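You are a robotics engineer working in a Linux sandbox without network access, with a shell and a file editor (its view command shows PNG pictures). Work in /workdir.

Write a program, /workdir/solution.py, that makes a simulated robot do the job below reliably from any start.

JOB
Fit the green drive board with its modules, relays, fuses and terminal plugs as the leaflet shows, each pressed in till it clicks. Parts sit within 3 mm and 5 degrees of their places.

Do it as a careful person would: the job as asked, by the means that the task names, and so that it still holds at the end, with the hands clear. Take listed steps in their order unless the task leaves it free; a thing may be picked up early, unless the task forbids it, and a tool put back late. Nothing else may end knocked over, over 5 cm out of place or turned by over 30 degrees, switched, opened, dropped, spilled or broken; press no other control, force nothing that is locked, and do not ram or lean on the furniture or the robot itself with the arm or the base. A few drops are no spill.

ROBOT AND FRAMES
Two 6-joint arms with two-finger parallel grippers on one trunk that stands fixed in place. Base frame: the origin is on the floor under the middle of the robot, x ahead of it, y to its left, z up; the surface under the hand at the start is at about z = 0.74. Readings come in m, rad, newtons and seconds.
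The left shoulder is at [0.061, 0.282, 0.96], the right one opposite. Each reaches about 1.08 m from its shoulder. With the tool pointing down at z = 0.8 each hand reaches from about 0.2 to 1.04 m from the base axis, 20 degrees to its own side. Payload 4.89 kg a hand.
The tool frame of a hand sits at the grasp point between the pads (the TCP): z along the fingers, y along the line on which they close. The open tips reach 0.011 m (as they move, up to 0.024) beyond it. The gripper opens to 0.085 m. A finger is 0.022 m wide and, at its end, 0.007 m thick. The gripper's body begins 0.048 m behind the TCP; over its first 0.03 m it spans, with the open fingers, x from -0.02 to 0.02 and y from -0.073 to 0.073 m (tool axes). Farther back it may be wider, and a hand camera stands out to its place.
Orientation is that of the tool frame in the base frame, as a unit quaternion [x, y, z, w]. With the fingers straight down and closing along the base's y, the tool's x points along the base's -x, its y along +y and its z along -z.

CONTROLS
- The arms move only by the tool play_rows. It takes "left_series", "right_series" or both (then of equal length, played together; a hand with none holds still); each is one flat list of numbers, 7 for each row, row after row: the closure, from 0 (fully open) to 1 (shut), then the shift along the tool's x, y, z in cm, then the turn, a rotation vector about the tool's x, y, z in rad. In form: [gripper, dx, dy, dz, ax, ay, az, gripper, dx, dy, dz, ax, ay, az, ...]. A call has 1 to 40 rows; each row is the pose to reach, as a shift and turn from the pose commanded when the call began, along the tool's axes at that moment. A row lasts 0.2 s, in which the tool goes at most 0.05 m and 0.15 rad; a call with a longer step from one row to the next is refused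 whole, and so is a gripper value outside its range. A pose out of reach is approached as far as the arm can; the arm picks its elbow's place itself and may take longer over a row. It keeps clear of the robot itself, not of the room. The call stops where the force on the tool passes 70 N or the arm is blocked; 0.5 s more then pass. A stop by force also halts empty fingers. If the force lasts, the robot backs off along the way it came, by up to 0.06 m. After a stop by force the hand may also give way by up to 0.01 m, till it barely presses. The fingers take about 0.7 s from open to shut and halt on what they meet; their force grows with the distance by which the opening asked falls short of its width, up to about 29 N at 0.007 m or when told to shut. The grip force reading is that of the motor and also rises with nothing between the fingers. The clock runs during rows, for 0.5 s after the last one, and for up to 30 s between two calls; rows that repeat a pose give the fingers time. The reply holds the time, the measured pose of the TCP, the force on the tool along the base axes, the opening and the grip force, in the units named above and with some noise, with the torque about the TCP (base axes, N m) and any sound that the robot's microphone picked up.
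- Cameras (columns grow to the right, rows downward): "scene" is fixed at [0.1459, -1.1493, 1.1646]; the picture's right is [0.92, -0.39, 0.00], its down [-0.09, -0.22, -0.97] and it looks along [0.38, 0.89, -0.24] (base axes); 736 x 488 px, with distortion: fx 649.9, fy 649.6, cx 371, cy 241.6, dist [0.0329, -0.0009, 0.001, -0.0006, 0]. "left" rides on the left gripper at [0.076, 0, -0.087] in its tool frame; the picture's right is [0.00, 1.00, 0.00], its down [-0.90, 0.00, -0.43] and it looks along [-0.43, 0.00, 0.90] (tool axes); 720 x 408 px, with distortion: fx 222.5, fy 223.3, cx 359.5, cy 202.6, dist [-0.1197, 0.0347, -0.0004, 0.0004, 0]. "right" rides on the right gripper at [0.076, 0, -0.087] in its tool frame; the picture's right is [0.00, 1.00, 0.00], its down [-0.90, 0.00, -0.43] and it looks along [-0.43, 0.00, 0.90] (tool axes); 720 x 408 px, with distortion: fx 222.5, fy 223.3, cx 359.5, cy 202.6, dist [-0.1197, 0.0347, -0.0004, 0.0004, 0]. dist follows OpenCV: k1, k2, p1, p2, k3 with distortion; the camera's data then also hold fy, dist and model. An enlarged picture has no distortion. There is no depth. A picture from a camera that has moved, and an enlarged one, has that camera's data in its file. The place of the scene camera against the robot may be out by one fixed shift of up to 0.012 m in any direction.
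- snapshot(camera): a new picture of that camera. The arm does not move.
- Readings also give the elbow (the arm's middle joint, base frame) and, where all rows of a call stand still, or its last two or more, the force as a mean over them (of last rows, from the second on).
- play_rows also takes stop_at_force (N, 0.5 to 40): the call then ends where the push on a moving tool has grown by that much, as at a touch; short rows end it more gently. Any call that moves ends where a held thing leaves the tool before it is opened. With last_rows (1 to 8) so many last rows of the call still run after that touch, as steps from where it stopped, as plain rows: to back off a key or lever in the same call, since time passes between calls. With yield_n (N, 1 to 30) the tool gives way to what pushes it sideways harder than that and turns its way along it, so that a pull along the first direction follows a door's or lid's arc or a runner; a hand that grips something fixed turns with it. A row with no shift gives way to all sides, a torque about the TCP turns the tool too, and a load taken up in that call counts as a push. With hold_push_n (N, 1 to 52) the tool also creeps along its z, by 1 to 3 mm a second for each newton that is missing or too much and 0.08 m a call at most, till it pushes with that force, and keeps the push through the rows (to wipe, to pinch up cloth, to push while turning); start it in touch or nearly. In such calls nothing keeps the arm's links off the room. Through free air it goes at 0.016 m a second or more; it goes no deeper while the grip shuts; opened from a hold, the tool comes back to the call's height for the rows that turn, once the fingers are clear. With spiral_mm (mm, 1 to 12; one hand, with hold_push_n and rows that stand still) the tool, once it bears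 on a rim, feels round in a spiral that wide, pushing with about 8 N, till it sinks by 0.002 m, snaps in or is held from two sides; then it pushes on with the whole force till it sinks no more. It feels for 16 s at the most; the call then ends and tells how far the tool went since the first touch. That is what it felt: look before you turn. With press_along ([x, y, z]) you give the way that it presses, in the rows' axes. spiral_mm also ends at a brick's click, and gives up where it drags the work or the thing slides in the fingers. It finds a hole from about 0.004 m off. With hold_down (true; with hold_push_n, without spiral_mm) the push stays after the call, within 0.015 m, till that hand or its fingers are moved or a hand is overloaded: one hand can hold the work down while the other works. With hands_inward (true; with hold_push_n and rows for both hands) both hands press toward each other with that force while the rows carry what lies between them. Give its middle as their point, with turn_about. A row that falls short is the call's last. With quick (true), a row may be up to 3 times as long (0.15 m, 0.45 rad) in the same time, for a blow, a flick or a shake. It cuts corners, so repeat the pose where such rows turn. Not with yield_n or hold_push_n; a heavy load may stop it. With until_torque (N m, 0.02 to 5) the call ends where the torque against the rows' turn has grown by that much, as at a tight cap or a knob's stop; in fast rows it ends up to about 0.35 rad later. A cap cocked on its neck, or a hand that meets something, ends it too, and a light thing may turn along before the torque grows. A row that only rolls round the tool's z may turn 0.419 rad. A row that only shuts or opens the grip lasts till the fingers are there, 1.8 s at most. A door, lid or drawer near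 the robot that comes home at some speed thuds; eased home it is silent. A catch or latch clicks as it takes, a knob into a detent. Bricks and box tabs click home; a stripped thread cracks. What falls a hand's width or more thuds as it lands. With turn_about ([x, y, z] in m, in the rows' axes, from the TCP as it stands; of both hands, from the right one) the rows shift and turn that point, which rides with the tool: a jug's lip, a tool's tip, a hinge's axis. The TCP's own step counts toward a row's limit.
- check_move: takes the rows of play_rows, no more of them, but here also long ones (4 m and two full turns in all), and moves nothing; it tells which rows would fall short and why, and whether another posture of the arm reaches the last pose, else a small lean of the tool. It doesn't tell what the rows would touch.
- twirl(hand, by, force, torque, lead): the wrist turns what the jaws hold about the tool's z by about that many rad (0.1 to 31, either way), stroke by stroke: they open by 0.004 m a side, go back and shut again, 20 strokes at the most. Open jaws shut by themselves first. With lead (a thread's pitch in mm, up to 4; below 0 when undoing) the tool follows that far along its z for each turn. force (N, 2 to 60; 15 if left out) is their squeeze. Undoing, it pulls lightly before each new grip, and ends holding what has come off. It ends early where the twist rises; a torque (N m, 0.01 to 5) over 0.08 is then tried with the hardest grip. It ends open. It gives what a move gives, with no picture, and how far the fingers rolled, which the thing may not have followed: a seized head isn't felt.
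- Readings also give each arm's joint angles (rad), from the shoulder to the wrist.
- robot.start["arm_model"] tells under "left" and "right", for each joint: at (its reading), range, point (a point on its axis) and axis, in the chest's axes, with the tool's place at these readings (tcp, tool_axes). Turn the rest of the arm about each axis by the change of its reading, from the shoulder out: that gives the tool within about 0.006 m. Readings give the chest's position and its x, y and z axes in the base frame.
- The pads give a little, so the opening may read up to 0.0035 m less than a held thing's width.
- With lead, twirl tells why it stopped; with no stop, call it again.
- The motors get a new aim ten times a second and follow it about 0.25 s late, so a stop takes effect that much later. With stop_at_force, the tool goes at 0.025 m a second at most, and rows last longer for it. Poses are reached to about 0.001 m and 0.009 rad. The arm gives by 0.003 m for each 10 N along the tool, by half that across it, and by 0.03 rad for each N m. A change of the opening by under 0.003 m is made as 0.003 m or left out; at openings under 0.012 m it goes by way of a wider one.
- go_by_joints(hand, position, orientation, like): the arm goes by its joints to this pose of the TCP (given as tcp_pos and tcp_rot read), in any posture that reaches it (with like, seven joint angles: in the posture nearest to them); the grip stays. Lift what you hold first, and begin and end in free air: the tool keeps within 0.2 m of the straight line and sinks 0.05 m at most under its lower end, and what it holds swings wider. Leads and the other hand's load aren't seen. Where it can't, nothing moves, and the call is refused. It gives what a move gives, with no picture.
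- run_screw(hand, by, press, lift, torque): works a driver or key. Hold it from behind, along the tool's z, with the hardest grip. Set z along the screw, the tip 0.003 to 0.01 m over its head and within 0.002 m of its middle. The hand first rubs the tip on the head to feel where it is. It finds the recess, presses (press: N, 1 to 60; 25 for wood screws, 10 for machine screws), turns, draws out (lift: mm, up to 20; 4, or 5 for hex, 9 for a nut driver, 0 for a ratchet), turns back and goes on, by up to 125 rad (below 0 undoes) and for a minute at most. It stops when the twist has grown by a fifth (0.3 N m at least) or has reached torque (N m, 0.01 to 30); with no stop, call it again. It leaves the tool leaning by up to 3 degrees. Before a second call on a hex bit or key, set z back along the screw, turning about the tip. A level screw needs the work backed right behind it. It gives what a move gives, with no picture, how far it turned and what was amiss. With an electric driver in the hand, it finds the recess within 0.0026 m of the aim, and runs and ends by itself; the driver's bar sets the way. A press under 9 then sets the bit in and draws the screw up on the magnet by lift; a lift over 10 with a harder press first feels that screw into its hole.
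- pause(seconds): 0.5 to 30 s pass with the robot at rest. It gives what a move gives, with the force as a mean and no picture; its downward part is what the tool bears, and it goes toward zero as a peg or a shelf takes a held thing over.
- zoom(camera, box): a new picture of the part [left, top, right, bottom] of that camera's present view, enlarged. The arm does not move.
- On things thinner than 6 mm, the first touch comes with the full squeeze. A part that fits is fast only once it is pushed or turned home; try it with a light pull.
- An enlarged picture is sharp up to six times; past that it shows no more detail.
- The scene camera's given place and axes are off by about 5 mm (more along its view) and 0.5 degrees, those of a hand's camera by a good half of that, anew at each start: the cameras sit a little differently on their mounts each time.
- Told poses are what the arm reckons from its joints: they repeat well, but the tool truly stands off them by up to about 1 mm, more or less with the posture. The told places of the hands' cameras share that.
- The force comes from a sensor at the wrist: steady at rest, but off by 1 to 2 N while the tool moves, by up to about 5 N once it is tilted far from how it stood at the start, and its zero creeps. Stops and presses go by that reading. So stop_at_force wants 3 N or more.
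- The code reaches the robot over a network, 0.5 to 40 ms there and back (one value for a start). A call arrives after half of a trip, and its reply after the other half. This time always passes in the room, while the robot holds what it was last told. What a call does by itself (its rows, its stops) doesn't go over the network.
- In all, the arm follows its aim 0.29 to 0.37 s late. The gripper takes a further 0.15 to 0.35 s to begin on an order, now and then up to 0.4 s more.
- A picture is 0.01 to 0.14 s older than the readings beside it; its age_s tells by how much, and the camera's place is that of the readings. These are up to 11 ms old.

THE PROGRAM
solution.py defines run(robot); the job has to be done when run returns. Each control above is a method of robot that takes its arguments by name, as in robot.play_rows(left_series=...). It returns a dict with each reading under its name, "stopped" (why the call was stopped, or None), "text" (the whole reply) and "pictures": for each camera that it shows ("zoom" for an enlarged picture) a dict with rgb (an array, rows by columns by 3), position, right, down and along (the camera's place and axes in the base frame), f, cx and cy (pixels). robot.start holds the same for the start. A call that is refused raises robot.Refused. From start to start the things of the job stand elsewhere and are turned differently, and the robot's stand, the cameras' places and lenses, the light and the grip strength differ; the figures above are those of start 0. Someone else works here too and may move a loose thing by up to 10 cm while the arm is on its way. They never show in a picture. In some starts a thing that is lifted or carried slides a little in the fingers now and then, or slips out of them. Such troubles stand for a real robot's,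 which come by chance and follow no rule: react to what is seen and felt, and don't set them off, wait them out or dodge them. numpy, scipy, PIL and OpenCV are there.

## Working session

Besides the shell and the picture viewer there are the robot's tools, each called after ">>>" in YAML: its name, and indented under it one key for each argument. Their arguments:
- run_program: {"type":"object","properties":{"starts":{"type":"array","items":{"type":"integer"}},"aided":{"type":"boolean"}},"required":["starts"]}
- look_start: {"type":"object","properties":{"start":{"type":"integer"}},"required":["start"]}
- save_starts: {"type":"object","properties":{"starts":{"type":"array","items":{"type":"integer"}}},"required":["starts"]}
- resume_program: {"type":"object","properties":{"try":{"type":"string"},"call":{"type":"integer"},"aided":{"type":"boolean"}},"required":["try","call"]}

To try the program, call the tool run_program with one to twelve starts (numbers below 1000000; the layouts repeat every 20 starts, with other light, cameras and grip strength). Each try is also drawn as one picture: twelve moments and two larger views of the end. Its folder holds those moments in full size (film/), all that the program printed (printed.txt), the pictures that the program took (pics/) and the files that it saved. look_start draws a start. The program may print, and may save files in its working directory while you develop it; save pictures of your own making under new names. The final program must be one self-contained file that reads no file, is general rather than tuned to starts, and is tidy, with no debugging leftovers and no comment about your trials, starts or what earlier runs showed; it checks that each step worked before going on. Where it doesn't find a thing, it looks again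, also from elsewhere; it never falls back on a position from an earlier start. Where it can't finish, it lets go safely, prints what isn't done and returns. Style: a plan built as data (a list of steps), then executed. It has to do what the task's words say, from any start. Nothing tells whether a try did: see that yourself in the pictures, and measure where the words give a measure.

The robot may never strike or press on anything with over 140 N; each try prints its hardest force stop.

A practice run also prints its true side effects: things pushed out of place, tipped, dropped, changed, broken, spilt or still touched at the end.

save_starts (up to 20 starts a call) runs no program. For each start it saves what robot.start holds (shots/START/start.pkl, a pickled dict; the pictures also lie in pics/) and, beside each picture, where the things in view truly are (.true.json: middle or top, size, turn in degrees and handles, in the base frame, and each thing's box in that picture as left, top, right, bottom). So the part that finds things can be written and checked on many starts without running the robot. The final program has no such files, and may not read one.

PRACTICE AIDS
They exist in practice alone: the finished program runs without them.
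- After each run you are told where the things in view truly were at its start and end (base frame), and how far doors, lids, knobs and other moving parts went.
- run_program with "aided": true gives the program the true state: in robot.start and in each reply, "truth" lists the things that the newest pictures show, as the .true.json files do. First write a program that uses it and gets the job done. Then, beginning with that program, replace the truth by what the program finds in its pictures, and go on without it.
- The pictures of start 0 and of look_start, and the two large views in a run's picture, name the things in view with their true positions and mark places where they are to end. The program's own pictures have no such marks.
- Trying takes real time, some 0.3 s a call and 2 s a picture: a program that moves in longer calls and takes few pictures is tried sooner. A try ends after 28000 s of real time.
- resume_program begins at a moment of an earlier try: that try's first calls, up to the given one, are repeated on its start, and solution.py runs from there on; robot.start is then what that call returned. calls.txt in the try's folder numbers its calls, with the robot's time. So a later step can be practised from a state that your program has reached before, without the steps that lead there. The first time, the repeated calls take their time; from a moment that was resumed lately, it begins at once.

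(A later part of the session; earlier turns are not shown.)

```bash
cd /workdir; cat src/p3* src/p5* src/p6*
```

```text
# ---------------------------------------------------------------- the gripper and the arm

OPENING = 0.0852
DOWN = np.diag([-1.0, 1.0, -1.0])
SHOULDER = np.array([0.06, 0.42, 0.96])  # where the first two axes of the left arm meet
UPPER_ARM, FOREARM, SIDE_STEP, WRIST, TOOL = 0.425, 0.392, 0.1335, 0.100, 0.242
JOINT_RANGES = np.array([[-2.9, 2.9], [-1.6, 1.9], [0.25, 2.75], [-1.1, 4.7], [0.2, 2.9], [-2.98, 2.98]])


def tip_length(width):
    """How far the finger tips reach beyond the TCP at this opening."""
    return np.sqrt(0.0575 ** 2 - (width / 2 - 0.00565) ** 2) - 0.033


@lru_cache(maxsize=None)
def fingers(width_mm):
    """The fingers and their links in the tool's frame."""
    half, tip = width_mm / 2, tip_length(width_mm * MM) / MM
    return Shape(both(lambda s: box("pad", 0, s * (half + 3.75), 22, 7.5, tip - 37.5, tip)
                      + box("finger", 0, s * (half + 6.5), 15, 13, tip - 45, tip - 6)
                      + [Solid("links", rectangle(0, s * 42, -90, 40, 72),
                               rectangle(0, s * (half + 18.5), tip - 36, 40, 35), 0.0)]), 5 * MM)


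def skin(solids, pitch):
    """Points all over the solids' sides and ends."""
    points = []
    for _, lower, upper, _ in solids:
        rings = [(lower, upper)] + [(ring, ring.mean(0) + 0 * ring) for ring in (lower, upper)]
        for a, b in rings:
            for i in range(len(a)):
                across, along = (np.linspace(0, 1, int(norm(v) / pitch) + 2)[:, None]
                                 for v in (a[i] - a[i - 1], b[i] - a[i]))
                near, far = (ring[i - 1] + across[:-1] * (ring[i] - ring[i - 1]) for ring in (a, b))
                points.append((near + along[:, None] * (far - near)).reshape(-1, 3))
    return np.vstack(points)


HAND_POINTS = skin(box("body", 0, 0, 48, 96, -100, -46) + rod("flange", 0, 0, 88, -200, -98)
                   + box("plug", -44, 0, 30, 40, -128, -84) + box("camera", 82, 0, 42, 40, -123, -83), 16 * MM)
HAND_CORNERS = HAND_POINTS[ConvexHull(HAND_POINTS).vertices]


@lru_cache(maxsize=None)
def gripper_points(width_mm):
    solids = fingers(width_mm).solids
    return np.vstack([skin([s], 8 * MM if s.colour == "links" else 3 * MM) for s in solids] + [HAND_POINTS])


def joints(sign, tool):
    """The six joint angles of the left (sign 1) or right (-1) arm for a tool pose; None if out of reach."""
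    mirror = np.array([1, sign, 1])
    axes = tool[:3, :3] * mirror * mirror[:, None]
    wrist = tool[:3, 3] * mirror - SHOULDER - TOOL * axes[:, 2]
    if hypot(wrist[0], wrist[1]) <= SIDE_STEP:
        return None
    azimuth = atan2(wrist[1], wrist[0]) + asin(SIDE_STEP / hypot(wrist[0], wrist[1]))
    into_plane = turn(-azimuth * Z)
    wrist, axes = into_plane @ wrist, into_plane @ axes
    pitch, roll = atan2(-axes[0, 2], -axes[2, 2]), asin(np.clip(axes[1, 2], -1, 1))
    out, up = wrist[0] - WRIST * cos(pitch), wrist[2] + WRIST * sin(pitch)
    bend = (out ** 2 + up ** 2 - UPPER_ARM ** 2 - FOREARM ** 2) / (2 * UPPER_ARM * FOREARM)
    if abs(bend) > 1:
        return None
    elbow = acos(bend)
    lift = atan2(out, up) - atan2(FOREARM * sin(elbow), UPPER_ARM + FOREARM * bend)
    spin = (turn(pitch * Y) @ turn(roll * X)).T @ axes @ DOWN
    angles = np.array([-azimuth, lift, elbow, lift + elbow - pitch, pi / 2 + roll, atan2(spin[1, 0], spin[0, 0])])
    return angles if ((angles > JOINT_RANGES[:, 0]) & (angles < JOINT_RANGES[:, 1])).all() else None


def tool_axes(sign, q):
    mirror = np.array([1, sign, 1])
    axes = turn(-q[0] * Z) @ turn((q[1] + q[2] - q[3]) * Y) @ turn((q[4] - pi / 2) * X) @ turn(q[5] * Z) @ DOWN
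    return axes * mirror * mirror[:, None]


def wrist_points(sign, tool, q):
    """Points on the undersides of the three wrist housings."""
    plane, pitch = turn(-q[0] * Z) * np.array([[1], [sign], [1]]), q[1] + q[2] - q[3]
    third = tool[:3, 3] - TOOL * tool[:3, 2]
    second = third - WRIST * plane @ (cos(pitch), 0, -sin(pitch))
    ball = 0.07 * SIGHT_LINES[SIGHT_LINES[:, 2] < 0.3]
    return np.vstack([third + ball, second + ball, second + SIDE_STEP * plane[:, 1] + ball])


def path(sign, start, goal):
    """Tool poses in row-sized steps: the TCP goes straight, the wrist turns within its ranges."""
    a, b = joints(sign, start), joints(sign, goal)
    if a is None or b is None:
        return None
    way = goal[:3, 3] - start[:3, 3]
    axes = [tool_axes(sign, a + (b - a) * k / 8) for k in range(9)]
    count = int(max(norm(way) / 0.035, 8 * max(map(angle_between, axes, axes[1:])) / 0.12)) + 1
    return [pose(tool_axes(sign, a + (b - a) * k / count), start[:3, 3] + way * k / count) for k in range(1, count + 1)]


# ---------------------------------------------------------------- the map of the bench

MAP_CORNER, MAP_SIZE = np.array([0.15, -0.75]), (1150, 1400)  # cells of 1 mm, rows along x
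CLUTTER_HEIGHT, BULK_HEIGHT, LEAFLET_HEIGHT, LEAFLET_SLOPE = 38 * MM, 0.12, 0.28, 2.0
CLEARANCE = 1.2 * MM
MARGINS = ((2, 1.5 * MM), (0, 0.7 * MM), (-3, 0.0))  # kept from clutter (in cells) and from known things, widest first


def cells(points):
    index = np.round((points[..., :2] - MAP_CORNER) / MM).astype(int)
    return np.clip(index[..., 0], 0, MAP_SIZE[0] - 1), np.clip(index[..., 1], 0, MAP_SIZE[1] - 1)


def distance_from(mask):
    return cv2.distanceTransform((~mask).astype("u1"), cv2.DIST_L2, 5) * MM


def run_lengths(mask):
    """How far each cell lies behind the near edge of its patch."""
    count = np.cumsum(mask, axis=0, dtype="f4")
    return (count - np.maximum.accumulate(np.where(mask, 0, count), axis=0)) * MM


def stamp(heights, shape, frame, margin):
    """Raises the heights to the top of the shape, widened by margin."""
    for solid, faces in zip(shape.solids, shape.faces):
        corners = apply(frame, np.vstack([solid.lower, solid.upper]))[:, :2] / MM
        extra = (solid.radius + margin) / MM
        xs, ys = (np.arange(np.ceil(low - extra), high + extra) * MM for low, high in zip(corners.min(0), corners.max(0)))
        points, normals = grid(xs, ys), faces[:, :3] @ frame[:3, :3].T
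        room = faces[:, 3] + normals @ frame[:3, 3] + margin * norm(normals[:, :2]) - points @ normals[:, :2].T
        rising = normals[:, 2] >= 0
        top = (room[:, rising] / (normals[rising, 2] + 1e-9)).min(1)
        inside = top > (room[:, ~rising] / normals[~rising, 2]).max(1)
        where = cells(points[inside])
        heights[where] = np.maximum(heights[where], top[inside] - TABLE)


class Map:
    """Where the bench is bare, and how high things stand elsewhere.

    What is neither bare nor a known thing, given as (shape, frame), is clutter; wide clutter is
    taller, and the deep patches at the back are the leaflets, which lean away from their feet.
    """

    def __init__(self, views, known):
        self.clutter, self.tape = np.ones(MAP_SIZE, bool), np.zeros(MAP_SIZE, "u1")
        self.find_tape(views)
        self.update(views, known)
        _, areas, sizes, _ = cv2.connectedComponentsWithStats(cv2.erode((~self.clutter).astype("u1"), disc(4)))
        bench = distance_from(areas == 1 + sizes[1:, cv2.CC_STAT_AREA].argmax()) < 5 * MM
        bulk = ~bench & (distance_from(distance_from(bench) > 0.028) < 0.036)
        depth = run_lengths(bulk)
        leaflets = (depth + run_lengths(bulk[::-1])[::-1] > 0.12) & (np.arange(MAP_SIZE[0]) > MAP_SIZE[0] * 0.4)[:, None]
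        tall = np.where(leaflets, np.minimum(LEAFLET_SLOPE * depth, LEAFLET_HEIGHT), BULK_HEIGHT * bulk)
        self.tall = cv2.dilate(tall.astype("f4"), np.ones((7, 7)))

    def find_tape(self, views):
        """The marking tape is flat, so it counts as bare bench."""
        yellow = np.zeros(MAP_SIZE, "u1")
        for view in views:
            points = ground(view, MM)
            rgb, seen = view.sample(points, MM)
            yellow[cells(points[seen & (matches(tone_numbers(rgb), "tape") > 0.8)])] = 1
        lines = cv2.HoughLines(cv2.erode(yellow, disc(3)), 1, 0.004, 200)
        if lines is not None:
            distance, angle = lines[0, 0]
            rows, columns = np.ogrid[:MAP_SIZE[0], :MAP_SIZE[1]]
            self.tape[abs(columns * cos(angle) + rows * sin(angle) - distance) < 13] = 1

    def update(self, views, known, own=(), held=()):
        """Takes in views of one moment. What the own things cover counts as bare, what the held cover as unseen."""
        looked, bare = np.zeros((2, *MAP_SIZE), bool)
        for view in views:
            points = ground(view, MM)
            rgb, seen = view.sample(points, MM)
            numbers, pixels = tone_numbers(rgb), view.project(points).astype("f4")

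            def covered(things, margin):
                masks = [view.silhouette(*thing, margin * view.focal / norm(thing[1][:3, 3] - view.eye)) for thing in things]
                return cv2.remap(np.max(masks, axis=0), pixels, None, cv2.INTER_NEAREST) > 0 if masks else False

            tape = (matches(numbers, "tape") > 0.3) & (self.tape[cells(points)] > 0)
            plain = (matches(numbers, "bench") > 0.3) | tape | covered(own, 4 * MM)
            plain = cv2.morphologyEx(plain.astype("u1"), cv2.MORPH_CLOSE, disc(2)) > 0
            seen &= ~np.array(covered([*known, *held], 3 * MM))
            looked[cells(points[seen])] = True
            bare[cells(points[seen & plain])] = True
        footprints = np.zeros(MAP_SIZE, "f4")
        for thing in known:
            stamp(footprints, *thing, 8 * MM)
        self.clutter = np.where(looked, ~bare, self.clutter) & (footprints == 0)

    def heights(self, things, margins):
        """The height over the bench of each cell."""
        growth, margin = margins
        clutter = (cv2.dilate if growth > 0 else cv2.erode)(self.clutter.astype("u1"), disc(abs(growth)))
        heights = np.maximum(self.tall, clutter * np.float32(CLUTTER_HEIGHT))
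        for thing in things:
            stamp(heights, *thing, margin)
        return heights


# ---------------------------------------------------------------- grasps

Grasp = namedtuple("Grasp", "tool width")  # tool: the tool's pose in the part's frame
PAD_HALF_WIDTH, PIN_LENGTH = 11 * MM, 7 * MM


def grip_faces(shape, closing):
    """The part as the pads see it: points across it, its two surfaces there, and where both are flat."""
    flat = grid(steps(shape.radius, MM), steps(shape.radius, MM))
    points = shape.middle + flat @ np.array([np.cross(closing, Z), Z])
    is_round = np.array([len(solid.lower) > 4 for solid in shape.solids])
    surfaces, good = [], points[:, 2] > PIN_LENGTH
    for side in (10.0, -10.0):
        eye = shape.middle + side * closing
        hits = shape.cast(eye, points - eye)
        surfaces.append(eye @ closing - side * hits.min(1))
        good &= ~is_round[hits.argmin(1)]
    met = np.isfinite(surfaces).all(0)
    return points[met], surfaces[0][met], surfaces[1][met], good[met]


@lru_cache(maxsize=2)
def grasps(shape):
    """All pinches across the part's x or y: arrays of tool poses, widths, and how firm they are (in mm)."""
    found, centre = [], shape.centre_of_mass
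    asides, depths = grid(steps(10.5 * MM, 1.5 * MM), np.arange(-7, 17, 1.25) * MM).T
    for closing in (X, Y):
        points, high, low, good = grip_faces(shape, closing)
        for angle in np.arange(72) * pi / 36:
            z = turn(angle * closing) @ -Z
            x = np.cross(closing, z)
            plane = (points - centre) @ np.c_[x, z]
            inside = np.minimum(PAD_HALF_WIDTH - abs(plane[:, 0] - asides[:, None]), depths[:, None] - plane[:, 1])
            top, bottom = np.where(inside > -MM, high, -1).max(1), np.where(inside > -MM, low, 1).min(1)
            touch = (inside > 0) & good & (high > top[:, None] - 0.3 * MM) & (low < bottom[:, None] + 0.3 * MM)
            share = touch / np.maximum(touch.sum(1, keepdims=True), 1)
            spread = np.sqrt(np.maximum(share @ np.sum(plane ** 2, 1) - np.sum((share @ plane) ** 2, 1), 0))
            overlap, between = (inside * touch).max(1), (top + bottom) / 2
            contact = share @ points + np.outer(between - shape.middle @ closing, closing)
            swallowed = ((depths[:, None] - plane[:, 1]) * touch).max(1)
            firmness = (np.minimum(overlap, 9 * MM) + 0.5 * np.minimum(spread, 7 * MM) + 0.2 * np.minimum(swallowed, 18 * MM)
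                        - 0.25 * norm(contact[:, :2]) - 0.1 * abs(contact[:, 2] - centre[2]) - 0.05 * (abs(asides) + depths)) / MM
            holds = (overlap > 2.5 * MM) & (spread > 2.5 * MM)
            widths = (top - bottom)[holds]
            for flip in (1, -1):
                tools = np.tile(pose(np.c_[flip * x, flip * closing, z]), (len(widths), 1, 1))
                tools[:, :3, 3] = centre + np.c_[asides[holds], between[holds] - centre @ closing,
                                                 depths[holds] - tip_length(widths)] @ np.array([x, closing, z])
                found.append((tools, widths, firmness[holds]))
    return [np.concatenate(column) for column in zip(*found)]


def ease(shape, frame, tools, widths, most_lean):
    """How handy each grasp is with the part in this pose: upright and well above the bench. -inf if useless."""
    up = np.einsum("j,njk->nk", frame[2, :3], tools[:, :3, :3])
    tcp = apply(frame, tools[:, :3, 3])[:, 2]
    pads = tcp + up[:, 2] * tip_length(widths) - abs(up[:, 0]) * PAD_HALF_WIDTH - abs(up[:, 1]) * (widths / 2 + 10 * MM)
    lowest = np.minimum(pads, tcp + (up.astype("f4") @ HAND_CORNERS.T.astype("f4")).min(1))
    lean = np.arccos(np.clip(-up[:, 2], -1, 1))
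    room = np.minimum(lowest - apply(frame, shape.corners)[:, 2].min(), 2.2 * MM)
    merit = 1.5 * room / MM - 4 * lean * (1 + lean) - 12 * abs(up[:, 1])
    return np.where((lowest - TABLE > CLEARANCE) & (lean < most_lean) & (abs(up[:, 1]) < 0.75), merit, -np.inf)
```

```bash
cd /workdir; cat src/p7* src/p8*; cat dev/build.py; ls dev
```

```text
# ---------------------------------------------------------------- moving and looking

TRAVEL_HEIGHT = 0.068  # all that travels stays this far over the bench: above the tallest fitted part
GAPS = (12 * MM, 7 * MM, 4.5 * MM)  # how much wider than a part the fingers open, as there is room
GUARD_FORCE = 5


def carried(width, load):
    """Points of the hand and its load, in the tool's frame."""
    points = gripper_points(round(width / MM))
    return points if load is None else np.vstack([points, load])


class Arm:
    def __init__(self, robot, side):
        self.robot, self.side, self.sign = robot, side, 1 if side == "left" else -1
        self.closure, self.camera, self.lens = 0.0, Camera(), robot.start["pictures"][side]
        self.read(robot.start)
        self.mount = inverse(self.tool) @ camera_frame(self.lens)
        self.park = pose(DOWN, (0.4, 0.6 * self.sign, 1.08))

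    def read(self, reply):
        self.tool = pose(Rotation.from_quat(reply[self.side + "_tcp_rot"]).as_matrix(), reply[self.side + "_tcp_pos"])
        self.width = reply[self.side + "_gripper_width"]

    @property
    def holding(self):
        return self.closure == 1 and self.width > 3 * MM

    def play(self, poses, **options):
        rows = []
        for tool in poses:
            row = inverse(self.tool) @ tool
            rows += [self.closure, *row[:3, 3] * 100, *rotation_vector(row[:3, :3])]
        was_holding = self.holding
        try:
            reply = self.robot.play_rows(**{self.side + "_series": [float(x) for x in rows]}, **options)
        except self.robot.Refused as refusal:
            raise Trouble(f"a move was refused ({refusal})") from None
        self.read(reply)
        if was_holding and self.width <= 3 * MM:
            raise Trouble("the part slipped out of the fingers")
        return reply

    def open(self, width=OPENING):
        self.closure = max(0.0, 1 - width / OPENING)
        self.play([self.tool])

    def shut(self):
        self.closure = 1.0
        self.play([self.tool])

    def follow(self, poses, **options):
        """Goes through the poses in free air."""
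        for k in range(0, len(poses), 22):
            stretch = poses[k:k + 22]
            reply = self.play(stretch + stretch[-1:] * 2, **options)
            if reply["stopped"] or norm(self.tool[:3, 3] - stretch[-1][:3, 3]) > 0.012 \
                    or angle_between(self.tool, stretch[-1]) > 0.03:
                raise Trouble(f"the {self.side} arm did not get there ({reply['stopped'] or 'it fell short'})")

    def line(self, goal, pitch):
        way, twist = goal[:3, 3] - self.tool[:3, 3], rotation_vector(goal[:3, :3] @ self.tool[:3, :3].T)
        count = min(int(max(norm(way) / pitch, norm(twist) / 0.1)) + 1, 39)
        return [pose(turn(twist * k / count) @ self.tool[:3, :3], self.tool[:3, 3] + way * k / count)
                for k in range(1, count + 1)]

    def feel(self, goal, pitch, force):
        """Goes straight down to the pose, till it pushes with this force; gives the reply."""
        depths = np.linspace(self.tool[2, 3] - goal[2, 3], 0, int(min(abs(self.tool[2, 3] - goal[2, 3]) / pitch, 36)) + 2)
        reply = self.play([shifted(goal, Z * depth) for depth in (*depths[1:], 0)], stop_at_force=force)
        if not reply["stopped"] and self.tool[2, 3] > goal[2, 3] + 2 * MM and reply[self.side + "_force"][2] > 3:
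            self.play([self.tool @ inverse(goal) @ self.tool])  # takes back the aim, which lies beyond what bears the tool
        return reply

    def line_up(self, goal):
        """Comes to stand straight over the pose."""
        self.follow(self.line(shifted(goal, Z * (self.tool[2, 3] - goal[2, 3])), 0.01))

    def rise(self, by):
        """Goes straight up as far as it can reach, by this much at most."""
        ups = [shifted(self.tool, Z * by * share) for share in (1, 0.7, 0.4)]
        self.follow(self.line(next((up for up in ups if joints(self.sign, up) is not None), ups[-1]), 0.012))

    def headroom(self, tool, width, heights, load=None):
        """How far hand, wrist and load (points in the tool's frame) stay over the heights; -inf out of reach."""
        q = joints(self.sign, tool)
        if q is None:
            return -np.inf
        points = np.vstack([apply(tool, carried(width, load)), wrist_points(self.sign, tool, q)])
        return (points[:, 2] - TABLE - heights[cells(points)]).min()

    def fits(self, tool, width, heights, clearance=CLEARANCE):
        return self.headroom(tool, width, heights) > clearance

    def intrusion(self, tool, heights, load):
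        """By how much the pose is too low to travel through."""
        return max(0.0, 6 * MM - self.headroom(tool, self.width, heights, load),
                   self.aloft(tool, self.width, load)[2, 3] - tool[2, 3] - 4 * MM)

    def aloft(self, tool, width, load=None):
        """The pose, raised if need be till hand and load are at travelling height."""
        lowest = apply(tool, carried(width, load))[:, 2].min()
        return shifted(tool, Z * max(0.0, TABLE + TRAVEL_HEIGHT - lowest))

    def travel(self, goal, heights, load=None):
        """Goes up as far as needed, across, and down to a pose in free air; feels its way if none is surely free."""
        hub = pose(DOWN, (0.55, 0.22 * self.sign, TABLE))
        back = [shifted(tool, (-0.1, 0, 0)) for tool in (self.tool, goal)]
        ways = []
        for vias, extra in product(([], [hub], back), (0, 0.012, 0.025, 0.05, 0.1, 0.16, 0.24)):
            stops = [self.aloft(tool, self.width, load) for tool in (self.tool, *vias, goal)]
            level = min(stop[2, 3] for stop in stops) + extra
            stops = [self.tool] + [shifted(stop, Z * max(0.0, level - stop[2, 3])) for stop in stops] + [goal]
            legs = [path(self.sign, a, b) for a, b in zip(stops, stops[1:])]
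            if None not in legs:
                poses = [tool for leg in legs for tool in leg + leg[-1:] * (len(leg) > 1)]
                ways.append((sum(self.intrusion(tool, heights, load) for leg in legs[1:-1] for tool in leg), poses))
                if ways[-1][0] == 0:
                    return self.follow(poses)
        intrusion, poses = min(ways, key=lambda way: way[0], default=(np.inf, []))
        if intrusion == np.inf:
            raise Trouble(f"the {self.side} arm has no way there")
        return self.follow(poses, stop_at_force=GUARD_FORCE + 3)

    def viewpoint(self, target, heights, distance, slant, azimuth, sight=radians(10)):
        """A free pose from which the camera sees the target, sight off the tool's axis; as near as can be to
        the wanted slant from the vertical and azimuth. None if there is none."""
        options = product(steps(pi, pi / 9)[1:], (0, 0.2, 0.4, 0.6), (0, 0.04))
        for turned, more, farther in sorted(options, key=lambda o: abs(o[0]) + 6 * o[1] + 20 * o[2]):
            axes = turn((azimuth + turned) * Z) @ turn((sight - slant - more) * Y) @ DOWN
            tool = pose(axes, target - axes @ ((distance + farther) * np.array([-sin(sight), 0, cos(sight)]) + self.mount[:3, 3]))
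            if self.fits(tool, self.width, heights, 15 * MM) and self.aloft(tool, self.width)[2, 3] == tool[2, 3]:
                return tool
        return None

    @property
    def azimuth(self):
        """The direction in which the camera looks."""
        return atan2(-self.tool[1, 0], -self.tool[0, 0])

    def photo(self, target, size):
        """An enlarged picture around the target that is this high there."""
        lens, local = self.lens, apply(inverse(self.tool @ self.mount @ self.camera.offset), target)
        matrix = np.array([[lens["f"], 0, lens["cx"]], [0, lens.get("fy", lens["f"]), lens["cy"]], [0, 0, 1]])
        middle = cv2.projectPoints(local[None], np.zeros(3), np.zeros(3), matrix, np.array(lens.get("dist", [])))[0].ravel()
        whole = np.array(lens["rgb"].shape[1::-1])
        half = whole * np.clip(lens["f"] * size / local[2] / whole[1], 1 / 6, 0.8) / 2
        middle = np.clip(middle, half, whole - half)
        reply = self.robot.zoom(camera=self.side, box=[int(round(x)) for x in (*(middle - half), *(middle + half))])
        return View(reply["pictures"]["zoom"], self.camera, self.tool, self.width)


# ---------------------------------------------------------------- choosing the next move of a part

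class Fixture:
    """Something in which parts are set, and where it was last seen."""

    def __init__(self, name, shape, frame=None):
        self.name, self.shape, self.frame = name, shape, frame

    @property
    def thing(self):
        return self.shape, self.frame


Goal = namedtuple("Goal", "fixture places")  # places: poses of the part in the fixture's frame, all tilted alike
BARE_BENCH = Fixture("bench", None, np.eye(4))
MOST_LEAN, MOST_LEAN_PRESSING = radians(61), radians(21)


class Move(namedtuple("Move", "arm grasp gap fixture place")):
    """To take a part with this grasp, the fingers open by gap more, and to bring it to a place of a fixture."""

    @property
    def tool(self):
        return self.fixture.frame @ self.place @ self.grasp.tool


def load_of(shape, grasp):
    """Points of a held part in the tool's frame."""
    return apply(inverse(grasp.tool), shape.corners[::7])


def half_turns(shape):
    """The turns that leave the shape as it is."""
    return [pose(turn(yaw * Z)) for yaw in ((0, pi) if shape.symmetric else (0,))]


class Planner:
    """Finds a grasp and a place that bring a part nearer to its socket: into the socket if it can be done,
    else upright (a fuse into its stand), else as upright as can be, else just to where there is more room."""

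    def __init__(self, step, arms, board, stand, heights):
        self.step, self.shape, self.arms = step, PARTS[step.kind], arms
        self.board, self.stand, self.heights = board, stand, heights

    def goals(self, near, up, progress_only=False):
        """The goals for a part near this point, the best first. up: the vertical in the part's frame."""
        turns = half_turns(self.shape)
        yield Goal(self.board, [seat(self.step) @ half for half in turns])
        if "fuse" in self.step.kind and self.stand.frame is not None and up[2] < 0.95:
            yield Goal(self.stand, [slot @ half for slot in STAND_SLOTS for half in turns])
        spots = self.free_spots(near)
        for rest in sorted(self.shape.rests, key=lambda rest: (-round(rest[2, 2], 1), -rest[2, :3] @ up)):
            if not progress_only or rest[2, 2] > up[2] + 0.2:
                for spot in spots:
                    yield Goal(BARE_BENCH, [pose(turn(yaw * Z), spot) @ rest for yaw in steps(pi, pi / 9)[1:]])

    @cached_property
    def room(self):
        return distance_from(self.heights > 0)

    def free_spots(self, near):
        """A few roomy places on the bench, on the way from near to the board."""
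        points = grid(np.arange(0.38, 0.86, 0.015), np.arange(-0.5, 0.45, 0.015), [TABLE])
        room = self.room[cells(points)]
        cost = norm(points - near) + 0.6 * norm(points - self.board.frame[:3, 3]) + 6 * np.maximum(0.075 - room, 0)
        cost[room < 0.04] = np.inf
        spots = []
        while len(spots) < 3 and np.isfinite(cost.min()):
            spots.append(points[cost.argmin()])
            cost[norm(points - spots[-1]) < 0.1] = np.inf
        return spots

    def gap(self, arm, tool, width, heights):
        """The widest of the gaps with which the open hand fits there, or 0."""
        if not (arm.fits(tool, width + GAPS[-1], heights) and arm.fits(tool, width, self.heights)):
            return 0
        return next(gap for gap in GAPS if arm.fits(tool, width + gap, heights))

    def gap_at(self, move):
        """The gap with which the hand can let go at the end of the move, or 0."""
        spread = apply(move.fixture.frame @ move.place, self.shape.corners)
        taken = move.fixture is BARE_BENCH and self.heights[cells(spread)].max() > 0
        return 0 if taken else self.gap(move.arm, shifted(move.tool, 2 * MM * Z), move.grasp.width, self.heights)

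    def place_for(self, arm, grasp, goal, start, accept):
        """The place of the goal, free and acceptable, to which the arm has the least way from start."""
        here, load, ways = joints(arm.sign, start), load_of(self.shape, grasp), []
        for place in goal.places:
            tool = goal.fixture.frame @ place @ grasp.tool
            there = joints(arm.sign, tool)
            if there is not None and joints(arm.sign, arm.aloft(tool, grasp.width, load)) is not None:
                ways.append((0 if here is None else norm(there - here), place, tool))
        return next((place for _, place, tool in sorted(ways, key=lambda way: way[0])
                     if self.gap(arm, tool, grasp.width, self.heights) and accept(goal, place)), None)

    def ease_at(self, goal, tools, widths):
        lean = MOST_LEAN_PRESSING if goal.fixture is self.board else MOST_LEAN
        return ease(self.shape, goal.fixture.frame @ goal.places[0], tools, widths, lean)

    def first_move(self, frame, progress_only=False, failed=()):
        """The best Move for a part that rests in this pose, or None. Grasps like the failed ones come last."""
        tools, widths, firmness = grasps(self.shape)
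        merit = firmness + ease(self.shape, frame, tools, widths, MOST_LEAN)
        for grasp in failed:
            merit -= 4 * np.maximum(1 - norm((tools - grasp.tool).reshape(-1, 16)) / 0.5, 0)
        usable = np.isfinite(merit)
        tools, widths, merit = tools[usable], widths[usable], merit[usable]
        around = self.heights.copy()
        stamp(around, self.shape, frame, MM)
        known = {}

        @lru_cache(maxsize=None)
        def gap(arm, i):
            tool = frame @ tools[i]
            return joints(arm.sign, arm.aloft(tool, widths[i])) is not None and self.gap(arm, tool, widths[i], around)

        def leads_on(goal, place):
            if progress_only or goal.fixture is not BARE_BENCH:
                return True
            if place.tobytes() not in known:
                known[place.tobytes()] = self.first_move(place, progress_only=True) is not None
            return known[place.tobytes()]

        for goal in self.goals(frame[:3, 3], frame[2, :3], progress_only):
            total = merit + self.ease_at(goal, tools, widths)
            picks = ((arm, i) for i in np.argsort(-total)[:np.isfinite(total).sum()] for arm in self.arms if gap(arm, i))
            for arm, i in islice(picks, 40 if goal.fixture is BARE_BENCH else None):
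                grasp = Grasp(tools[i], widths[i])
                place = self.place_for(arm, grasp, goal, frame @ grasp.tool, leads_on)
                if place is not None:
                    return Move(arm, grasp, gap(arm, i), goal.fixture, place)
        return None

    def move_from_hand(self, arm, grasp):
        """The best Move for a part that is already held, or None."""
        for goal in self.goals(arm.tool[:3, 3], np.zeros(3)):
            if np.isfinite(self.ease_at(goal, grasp.tool[None], np.array([grasp.width]))[0]):
                place = self.place_for(arm, grasp, goal, arm.tool, lambda *_: True)
                if place is not None:
                    return Move(arm, grasp, 0, goal.fixture, place)
        return None


import glob,sys
src=''.join(open(f).read() for f in sorted(glob.glob('/workdir/src/p[0-9]*.py')))
for extra in sys.argv[1:]: src+=open('/workdir/dev/'+extra+'.py').read()
open('/workdir/solution.py','w').write(src); compile(src,'solution.py','exec'); print(len(src.split('\n')),'lines')
__pycache__
base.py
board.pkl
build.py
bundle.py
cal_board.py
colours.pkl
colplot.py
colstat.py
colstat2.py
debug.py
deltas.pkl
deltas_old.pkl
ed.py
ex.py
face.py
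fing.py
fit_board.py
fit_parts.py
kin.py
lg.sh
lib.py
mk_surveys.py
models.py
mont.py
perview.py
pv2.py
rect.py
rough.py
show.py
sift_cal.py
sm.py
surveys.pkl
t_deck.py
t_deck2.py
t_grasp.py
t_hints.py
t_hold.py
t_hold0.py
t_map.py
t_pairs.py
t_parts.py
t_sock.py
t_spots.py
t_stand.py
t_survey.py
t_tall.py
t_z.py
vis.py
x_small.py
x_touch.py
```

```bash
cd /workdir; cat dev/debug.py dev/lib.py dev/t_pairs.py dev/t_stand.py dev/ed.py dev/sm.py; du -sh runs; df -h /workdir | tail -1
```

```text
# ================================================================ DEV ONLY
import pickle as _pk, time as _time, sys as _sys, traceback as _tb, os as _os
cv2.setNumThreads(1)
np.set_printoptions(precision=3, suppress=True, linewidth=200)
_log = open("log.txt", "w", buffering=1)
_S = dict(n=0, calls=0, t=0.0, truth=None)
def _say(*a):
    print(f"[c{_S['calls']} v{_S['n']} t{_S['t']:.0f} cpu{_time.process_time():.0f}]", *a, file=_log)
def _fmt(T):
    return "None" if T is None else f"p={np.round(T[:3,3]*1e3,1)} up={np.round(T[2,:3],2)} yaw={np.degrees(atan2(T[1,0],T[0,0])):.0f}"
def _ff(f): return f"s{f.score*1e6:.0f} c{f.colour:.2f} e{f.edges:.2f} {_fmt(f.frame)}"
class _Robot:
    def __init__(s, r): s.r, s.Refused, s.start = r, r.Refused, r.start
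    def __getattr__(s, name):
        def call(**kw):
            try: o = getattr(s.r, name)(**kw)
            except s.Refused as e:
                _S['calls'] += 1; _say("REFUSED", name, e); raise
            _S['calls'] += 1; _S['t'] = o.get('time', _S['t']); _S['truth'] = o.get('truth')
            if name == 'play_rows':
                side = 'left' if 'left_series' in kw else 'right'
                ex = [l for l in o['text'].split('\n') if not l.startswith(('left_', 'right_', 'time', 'chest', 'truth')) and 'joints allow' not in l and 'as much as was asked' not in l and 'stops so far' not in l]
                if ex or 'stop_at_force' in kw or 'hold_push_n' in kw:
                    _say("   rows", side, len(kw[side+'_series'])//7, {k: v for k, v in kw.items() if 'series' not in k}, np.array(o[side+'_tcp_pos'])*1e3, o[side+'_force'], o[side+'_gripper_width'], 'STOP' if o['stopped'] else '', ' '.join(ex)[:300])
            return o
        return call
_photo = Arm.photo
def _photo2(self, target, size):
    v = _photo(self, target, size); _S['n'] += 1; v.n = _S['n']
    _pk.dump(dict(jpg=cv2.imencode('.png', v.rgb)[1], focal=v.focal, centre=v.centre, told=v.told, tool=v.tool, width=self.width, side=self.side,
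                  offset=self.camera.offset, gains=self.camera.gains, truth=_S['truth'], target=target, who=_sys._getframe(1).f_code.co_name + '<' + _sys._getframe(2).f_code.co_name), open(f"v{v.n:03d}.pkl", "wb"))
    return v
Arm.photo = _photo2
_names = {id(s): k for k, s in dict(PARTS, stand=STAND).items()}
def _wrap_search(name):
    f = globals()[name]
    def g(views, shape, *a, **k):
        r = f(views, shape, *a, **k); who = _sys._getframe(1).f_code.co_name
        if not who.startswith('search'):
            _say("  ", who, name, [v.n for v in views], _names.get(id(shape), 'board'), _ff(r))
            _pk.dump(([v.n for v in views], _names.get(id(shape), 'board'), r.frame, who), open("fits.pkl", "ab"))
        return r
    globals()[name] = g
for _n in ("search_near", "search_bench", "search_anyhow", "search"): _wrap_search(_n)
_sh = search_hold
def search_hold(view, shape, frame, downs):
    r = _sh(view, shape, frame, downs); _say("   hold", view.n, _ff(r))
    _pk.dump(([view.n], _names.get(id(shape)), frame, 'nominal'), open("fits.pkl", "ab"))
    _pk.dump(([view.n], _names.get(id(shape)), r.frame, 'measure_hold'), open("fits.pkl", "ab"))
    return r
_graded = graded
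def graded(patches, frame, screens=()):
    r = _graded(patches, frame, screens); who = _sys._getframe(1).f_code.co_name
    if who in ('glance', 'calibrate'):
        _say("  ", who, 'graded', [p.view.n for p in patches], _ff(r))
        _pk.dump(([p.view.n for p in patches], _names.get(id(patches[0].shape), 'board'), r.frame, who), open("fits.pkl", "ab"))
    return r
def _wrap(cls, name, show):
    f = getattr(cls, name)
    def g(self, *a, **k):
        try: r = f(self, *a, **k)
        except (Trouble, Stuck) as e:
            _say(name, "RAISED", type(e).__name__, e); raise
        m = show(self, r, *a, **k)
        if m is not None: _say(name, m)
        return r
    setattr(cls, name, g)
def _mv(m):
    if m is None: return "None"
    return f"{m.arm.side} -> {m.fixture.name} {_fmt(m.place)} | w{m.grasp.width*1e3:.1f} gap{m.gap*1e3:.1f} tip{np.round(apply(m.grasp.tool, Z*tip_length(m.grasp.width))*1e3,1)} z{np.round(m.grasp.tool[:3,2],2)}"
def _dg(a, b):
    D = inverse(b.tool) @ a.tool; m = (apply(inverse(b.tool), Z*0.015) - apply(inverse(a.tool), Z*0.015)) * 1e3
    return f"moved {m.round(2)} rot {np.degrees(rotation_vector(D[:3,:3])).round(1)}"
_wrap(Planner, 'first_move', lambda s, r, fr, progress_only=False, **k: None if progress_only else _mv(r))
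_wrap(Planner, 'move_from_hand', lambda s, r, *a, **k: _mv(r))
_wrap(Job, 'find', lambda s, r, k: f"{k} {_fmt(r)}")
_wrap(Job, 'calibrate', lambda s, r, arm: f"{arm.side} {arm.camera.offset[:3,3]*1e3} {rotation_vector(arm.camera.offset[:3,:3])*1e3}")
_wrap(Job, 'measure_hold', lambda s, r, arm, shape, grasp, *a, **k: _dg(grasp, r if isinstance(r, Grasp) else r[0]))
_wrap(Job, 'press', lambda s, r, step, move, goal, *a, **k: f"{step.name} {r} ========= goal {goal[:3,3]*1e3}")
_wrap(Job, 'set_down', lambda s, r, step, move, goal: f"{r} {move.fixture.name} goal {goal[:3,3]*1e3}")
for _n in ('inspect', 'pick', 'bring', 'lower', 'let_go', 'track', 'view_board'): _wrap(Job, _n, lambda *a, **k: None)
_run = run
def run(robot):
    try: _run(_Robot(robot))
    except Exception: _say(_tb.format_exc()); raise
    finally: print(f"calls {_S['calls']} views {_S['n']} sim {_S['t']:.0f} cpu {_time.process_time():.0f}")
import sys,glob,pickle,time,os
src=''.join(open(f).read() for f in sorted(glob.glob('/workdir/src/p[0-9]*.py')))
open('/tmp/prog.py','w').write(src) if not os.path.exists('/tmp/prog.py') or open('/tmp/prog.py').read()!=src else None
sys.path.insert(0,'/tmp')
from prog import *
import prog
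cv2.setNumThreads(1)
np.set_printoptions(precision=4,suppress=True,linewidth=170)
def load(f): return pickle.load(open(f,'rb'))
d=np.radians
REST={'relay':turn(-pi/2*Y),'yellow fuse':turn(d(88)*X),'pink fuse':turn(d(88)*X),'green plug':turn(d(90)*X),'orange plug':turn(d(90)*X),'radio':turn(d(107)*Y)@turn(pi*Z)}
HGT={'bridge':27,'controller':19,'converter':21,'radio':37,'relay':34,'yellow fuse':30.6,'pink fuse':30.6,'green plug':25,'orange plug':25,'stand':14,'board':28}
BOARD=Shape(bare_board(),BOARD_GRAIN)
SH=dict(PARTS,stand=STAND,board=BOARD)
def kind_of(name):
    for k in ('bridge','controller','converter','radio','relay','stand'):
        if k in name: return k
    if name=='drive board': return 'board'
    if name.endswith('fuse'): return name
    if name.endswith('terminal plug'): return name.split()[0]+' plug'
def true_pose(t):
    k=kind_of(t['name']); R=turn(d(t['yaw'])*Z)@(REST.get(k,np.eye(3)) if t['tilt']>30 else np.eye(3))
    p=np.array(t['centre'])-R@[0,0,HGT[k]*5e-4]; p[2]+=0.74-(SH[k].corners@R.T+p)[:,2].min()
    return k,pose(R,p)
def err(sh,A,B):
    a=min(angle_between(A,B),angle_between(A@pose(turn(pi*Z)),B) if sh.symmetric else 9)
    return (apply(A,sh.middle)-apply(B,sh.middle))*1e3,np.degrees(a)
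def draw(view,shape,T,im=None,col=(0,255,255),screens=()):
    im=view.rgb[:,:,::-1].copy() if im is None else im
    P=apply(T,shape.outline(apply(inverse(T),view.eye))[0]); P=P[view.shows(P,screens)]
    for u in view.project(P): cv2.circle(im,tuple(np.round(u*16).astype(int)),12,col,-1,cv2.LINE_AA,4)
    return im
def old_view(pic,cam): return View(pic,cam,pose(pic['tcp'][1],pic['tcp'][0]),pic['width'])
def old_cams(dn):
    DL=load('/workdir/dev/deltas.pkl'); out={}
    for side in ('left','right'):
        c=Camera(); x=DL[dn,side]; c.offset=pose(turn(x[3:]),x[:3]); c.gains=white_balance([load(f)['rgb'] for f in sorted(glob.glob(f'{dn}/survey_{side}_*.pkl'))]); out[side]=c
    return out
def sheet(ims,cols,path,s=1):
    ims=[cv2.resize(i,None,fx=s,fy=s,interpolation=cv2.INTER_AREA) for i in ims]
    h=max(i.shape[0] for i in ims); w=max(i.shape[1] for i in ims)
    W=np.zeros((h*((len(ims)+cols-1)//cols),w*cols,3),np.uint8)
    for k,im in enumerate(ims): W[k//cols*h:k//cols*h+im.shape[0],k%cols*w:k%cols*w+im.shape[1]]=im
    cv2.imwrite(path,W)
def label(im,t): cv2.putText(im,t,(4,20),0,0.65,(0,255,255),2); return im
def run_view(run,n):
    d=load(f'{run}/v{n:03d}.pkl'); v=View.__new__(View); c=Camera(); c.offset,c.gains=d['offset'],d['gains']
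    v.rgb=cv2.imdecode(d['jpg'],1); v.focal,v.centre,v.told,v.camera,v.before,v.tool=d['focal'],d['centre'],d['told'],c,None,d['tool']
    v.fingers=fingers(round(d['width']/MM)); v.size=np.array(v.rgb.shape[1::-1]); v.n=n; v.d=d
    return v
def run_fits(run):
    out=[]; f=open(f'{run}/fits.pkl','rb')
    while True:
        try: out.append(pickle.load(f))
        except EOFError: return out
from lib import *
for run in sorted(glob.glob('/workdir/runs/'+sys.argv[1])):
    F=run_fits(run); done=set(); rows=[]
    for ns,k,T,w in F:
        if w=='inspect' and len(ns)==2 and tuple(ns) not in done:
            done.add(tuple(ns)); vs=[run_view(run,n) for n in ns]; sh=PARTS[k]
            fs=[search_near([v],sh,T,0.004,ON_BENCH) for v in vs]
            if min(f.edges for f in fs)<0.45: continue
            a,b=[apply(f.frame,sh.middle) for f in fs]; s=vs[1].eye-b; s[2]=0; s=unit(s); dd=(b-a)*1e3
            ts=[np.array(t['centre']) for t in vs[0].d['truth'] if kind_of(t['name'])==k]; c=[apply(f.frame,Z*HGT[k]*5e-4) for f in fs]
            t=min(ts,key=lambda t:norm(t-c[0])) if ts else c[0]*np.nan
            rows.append((vs[0].d['side'],dd@s,dd@np.cross(Z,s),*((c[0]-t)[:2]*1e3),*((c[1]-t)[:2]*1e3)))
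            if norm(dd)>1.3: print(run[-6:],ns,k,vs[0].d['side'],(a*1e3).round(),'2nd-1st toward eye %.1f side %.1f'%rows[-1][1:3],np.round(rows[-1][3:],1),'e',[round(float(f.edges),2) for f in fs])
    for side in ('left','right'):
        r=np.array([x[1:] for x in rows if x[0]==side]); print('   ',side,len(r),'mean',np.nanmean(r,0).round(2),'sd',np.nanstd(r,0).round(2))
from lib import *
import re
for run in sorted(glob.glob('/workdir/runs/'+sys.argv[1])):
    F=run_fits(run); print(run[-6:])
    log=open(run+'/log.txt').read().split('\n')
    for ns,k,T,w in F:
        if k=='stand' and w=='track':
            v=run_view(run,ns[0]); ts=[t for t in v.d['truth'] if t['name']=='fuse stand']
            if not ts: continue
            s=v.eye-T[:3,3]; el=np.degrees(atan2(s[2],norm(s[:2]))); s[2]=0; s=unit(s); e=(T[:3,3]-ts[0]['centre'])*1e3
            hold=[T2 for n2,k2,T2,w2 in F if w2=='measure_hold' and n2[0]==ns[0]-1][0]; kk=[k2 for n2,k2,T2,w2 in F if w2=='measure_hold' and n2[0]==ns[0]-1][0]
            tf=[t for t in run_view(run,ns[0]-1).d['truth'] if t['name']==kk]
            ef=(apply(hold,Z*0.0153)-tf[0]['centre'])*1e3 if tf else np.full(3,np.nan)
            res=[l for l in log if f' v{ns[0]} ' in l and ('set_down' in l or "'stop_at_force': 3" in l)]
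            z=[re.search(r'\} \[(.*?)\]',l)[1].split()[2] for l in res if 'rows' in l]; g=[l.split()[-1].strip(']') or l.split()[-2] for l in res if 'set_down' in l]
            print('  ',ns[0],v.d['side'],'elev %.0f stand err toward eye %.1f | fuse err toward eye %.1f z %.1f tilt %s'%(el,e[:2]@s[:2],ef@s,ef[2],tf and tf[0]['tilt']),'left',round(float(z[0])-float(g[0]),1) if z and g else None)
def sub(f,a,b,n=1):
    f='/workdir/src/'+[x for x in __import__('os').listdir('/workdir/src') if x.startswith(f)][0]
    s=open(f).read(); assert s.count(a)>=1,(f,a); assert n==0 or s.count(a)==1,('many',a); open(f,'w').write(s.replace(a,b))
def between(f,a,b,new):
    f='/workdir/src/'+[x for x in __import__('os').listdir('/workdir/src') if x.startswith(f)][0]
    s=open(f).read(); i=s.index(a); j=s.index(b,i+1) if b else len(s); open(f,'w').write(s[:i]+new+s[j:])
# sm.py run... : one line per carry
from lib import *
import re
for pat in sys.argv[1:]:
  for run in sorted(glob.glob(f'/workdir/runs/{pat}')):
    print('==',run[14:]); line=''
    for l in open(run+'/log.txt'):
        m=re.match(r'\[c(\d+) v(\d+) t\d+ cpu\d+\]\s*(.*)',l)
        if not m: print(l.rstrip()); continue
        c,v,t=m.groups()
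        if t.startswith('find ') and 'RAISED' not in t:
            if line: print(line)
            k=re.match(r'find (.*) p=\[(.*?)\] up=\[(.*?)\]',t); line=f"c{c} v{v} {k[1][:7]} up{float(k[3].split()[2]):.1f}"
        elif t.startswith('first_move'): line+=' '+('NONE' if 'None' in t else t.split()[1][0]+'>'+t.split()[3])
        elif t.startswith('move_from_hand'): line+=' REPLAN>'+(t.split()[3] if 'None' not in t else 'NONE')
        elif t.startswith('hold'): line+=' e'+re.search(r' e0?\.?(\d+)',t)[1]
        elif t.startswith('measure_hold moved'):
            a,b=[np.array(x.split(),float) for x in re.findall(r'\[(.*?)\]',t)]
            if norm(a)>1 or norm(b)>2: line+=f"({' '.join('%.1f'%x for x in a)}|{' '.join('%.0f'%x for x in b)})"
        elif t.startswith('press '): line+=' P:'+t.split(' =====')[0].split()[-1]
        elif t.startswith('set_down') and 'RAISED' not in t: line+='' if 'True' in t else ' MISS'
        elif 'RAISED' in t: line+=f" [{t.split()[0]} c{c}: {' '.join(t.split()[3:])[:32]}]"
        elif 'heard' in t: line+=' *'+re.search(r'heard: (\w+)',t)[1]
        elif "'stop_at_force': 8" in t: line+=' GUARDED'
    print(line)
2.7G	runs
/dev/vda        252G  4.4G   77G   6% /
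```

```bash
cd /workdir/dev; time python3 t_pairs.py '016_*'; python3 t_stand.py '016_*'
```

```text
start0 [125, 126] yellow fuse right [ 779. -234.  744.] 2nd-1st toward eye -2.5 side 2.3 [ 0.   0.6 -1.3 -2.5] e [0.51, 0.57]
start0 [143, 144] yellow fuse right [ 760. -234.  760.] 2nd-1st toward eye -1.1 side -1.1 [ 0.5 -0.3 -0.1  1.1] e [0.76, 0.69]
    left 7 mean [-0.69 -0.13  0.09  0.5   0.57  0.34] sd [0.2  0.34 0.3  0.27 0.28 0.48]
    right 23 mean [-0.9  -0.12 -0.37  0.04  0.08  0.31] sd [0.39 0.6  0.35 0.32 0.53 0.81]
start1 [87, 88] relay left [605. 280. 753.] 2nd-1st toward eye -1.5 side 0.5 [ 0.1  0.8  0.2 -0.8] e [0.63, 0.75]
start1 [99, 100] pink fuse right [ 583. -144.  744.] 2nd-1st toward eye -1.2 side -0.6 [-0.5 -0.  -0.6  1.3] e [0.65, 0.83]
start1 [161, 162] green plug right [ 701. -299.  748.] 2nd-1st toward eye -1.5 side -1.0 [-0.6 -1.   0.3  0.5] e [0.59, 0.81]
    left 12 mean [-0.57 -0.05 -0.11  0.28  0.32  0.1 ] sd [0.53 0.28 0.34 0.51 0.24 0.62]
    right 11 mean [-0.87 -0.24 -0.81  0.47 -0.24  1.04] sd [0.26 0.35 0.34 0.6  0.49 0.39]
start2 [99, 100] pink fuse right [ 709. -135.  760.] 2nd-1st toward eye -2.2 side -0.8 [-0.4 -1.2  2.  -1.1] e [0.7, 0.52]
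start2 [144, 145] green plug right [ 523. -161.  748.] 2nd-1st toward eye -1.4 side -0.1 [-0.3 -0.3  0.1  1. ] e [0.52, 0.77]
start2 [181, 182] green plug right [ 524. -162.  748.] 2nd-1st toward eye -1.4 side -0.2 [-0.2 -0.4  0.1  0.9] e [0.51, 0.78]
    left 13 mean [-0.37 -0.17  0.17  0.32  0.47  0.43] sd [0.23 0.2  0.35 0.4  0.48 0.44]
    right 11 mean [-0.98 -0.36 -0.53 -0.36  0.19  0.18] sd [0.51 0.19 0.3  0.4  0.67 0.65]
start3 [119, 120] pink fuse right [ 756. -139.  744.] 2nd-1st toward eye -1.4 side 0.0 [0.3 0.1 0.8 1.4] e [0.6, 0.84]
start3 [129, 130] pink fuse right [ 729. -335.  744.] 2nd-1st toward eye -2.8 side 2.0 [ 1.1 -0.6  0.1 -3.9] e [0.5, 0.52]
start3 [134, 135] pink fuse right [ 619. -305.  744.] 2nd-1st toward eye -0.4 side 1.5 [ 0.3 -0.5 -0.7 -1.6] e [0.64, 0.49]
start3 [153, 154] yellow fuse right [ 711. -394.  760.] 2nd-1st toward eye -1.5 side 0.0 [ 0.6 -0.2  2.   0.2] e [0.76, 0.46]
    left 6 mean [-0.69 -0.09 -0.2  -0.96  0.15 -1.5 ] sd [0.26 0.1  0.23 0.29 0.17 0.48]
    right 18 mean [-0.87  0.23  0.19 -0.11  0.59 -0.28] sd [0.61 0.61 0.43 0.42 0.59 1.17]
start0
   112 left elev 77 stand err toward eye 0.9 | fuse err toward eye -0.0 z -3.4 tilt 1 left -2.3
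   124 right elev 33 stand err toward eye -0.6 | fuse err toward eye 2.4 z -0.3 tilt 1 left 0.9
   136 right elev 39 stand err toward eye -0.6 | fuse err toward eye -0.0 z -0.5 tilt 1 left 8.4
   138 right elev 39 stand err toward eye -0.6 | fuse err toward eye 0.8 z 0.2 tilt 0 left 8.6
   140 right elev 39 stand err toward eye -0.9 | fuse err toward eye 0.1 z 0.1 tilt 0 left 9.2
   142 right elev 39 stand err toward eye -0.8 | fuse err toward eye 0.2 z 0.8 tilt 0 left 0.5
   157 right elev 36 stand err toward eye -0.6 | fuse err toward eye 0.6 z 0.1 tilt 6 left None
   169 right elev 33 stand err toward eye -0.2 | fuse err toward eye -0.1 z 0.1 tilt 1 left 0.7
start1
   103 right elev 77 stand err toward eye 0.9 | fuse err toward eye 0.5 z -1.9 tilt 0 left None
   115 right elev 77 stand err toward eye 1.0 | fuse err toward eye 1.3 z -1.1 tilt 0 left 8.0
   117 right elev 74 stand err toward eye 0.8 | fuse err toward eye 1.0 z -0.9 tilt 6 left 8.4
   119 right elev 74 stand err toward eye 1.0 | fuse err toward eye 0.8 z -1.1 tilt 6 left -0.4
   133 right elev 77 stand err toward eye 0.9 | fuse err toward eye 1.0 z -1.8 tilt 0 left 7.1
   135 right elev 74 stand err toward eye 1.6 | fuse err toward eye 1.1 z -1.7 tilt 5 left 6.7
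   137 right elev 74 stand err toward eye 1.5 | fuse err toward eye 0.9 z -1.7 tilt 5 left -0.7
start2
   98 right elev 76 stand err toward eye 0.9 | fuse err toward eye -0.4 z -1.9 tilt 1 left -1.3
   110 right elev 74 stand err toward eye 0.4 | fuse err toward eye 0.4 z -1.3 tilt 0 left -0.7
start3
   128 right elev 32 stand err toward eye -0.9 | fuse err toward eye 0.7 z -0.3 tilt 5 left 1.1
   138 right elev 39 stand err toward eye -1.2 | fuse err toward eye 0.1 z 0.6 tilt 1 left 9.3
   140 right elev 39 stand err toward eye -0.5 | fuse err toward eye -0.7 z 0.8 tilt 1 left 1.4
   152 right elev 77 stand err toward eye -0.5 | fuse err toward eye -0.5 z -1.2 tilt 1 left -0.3
real	0m15.970s
user	0m15.773s
sys	0m0.218s
```

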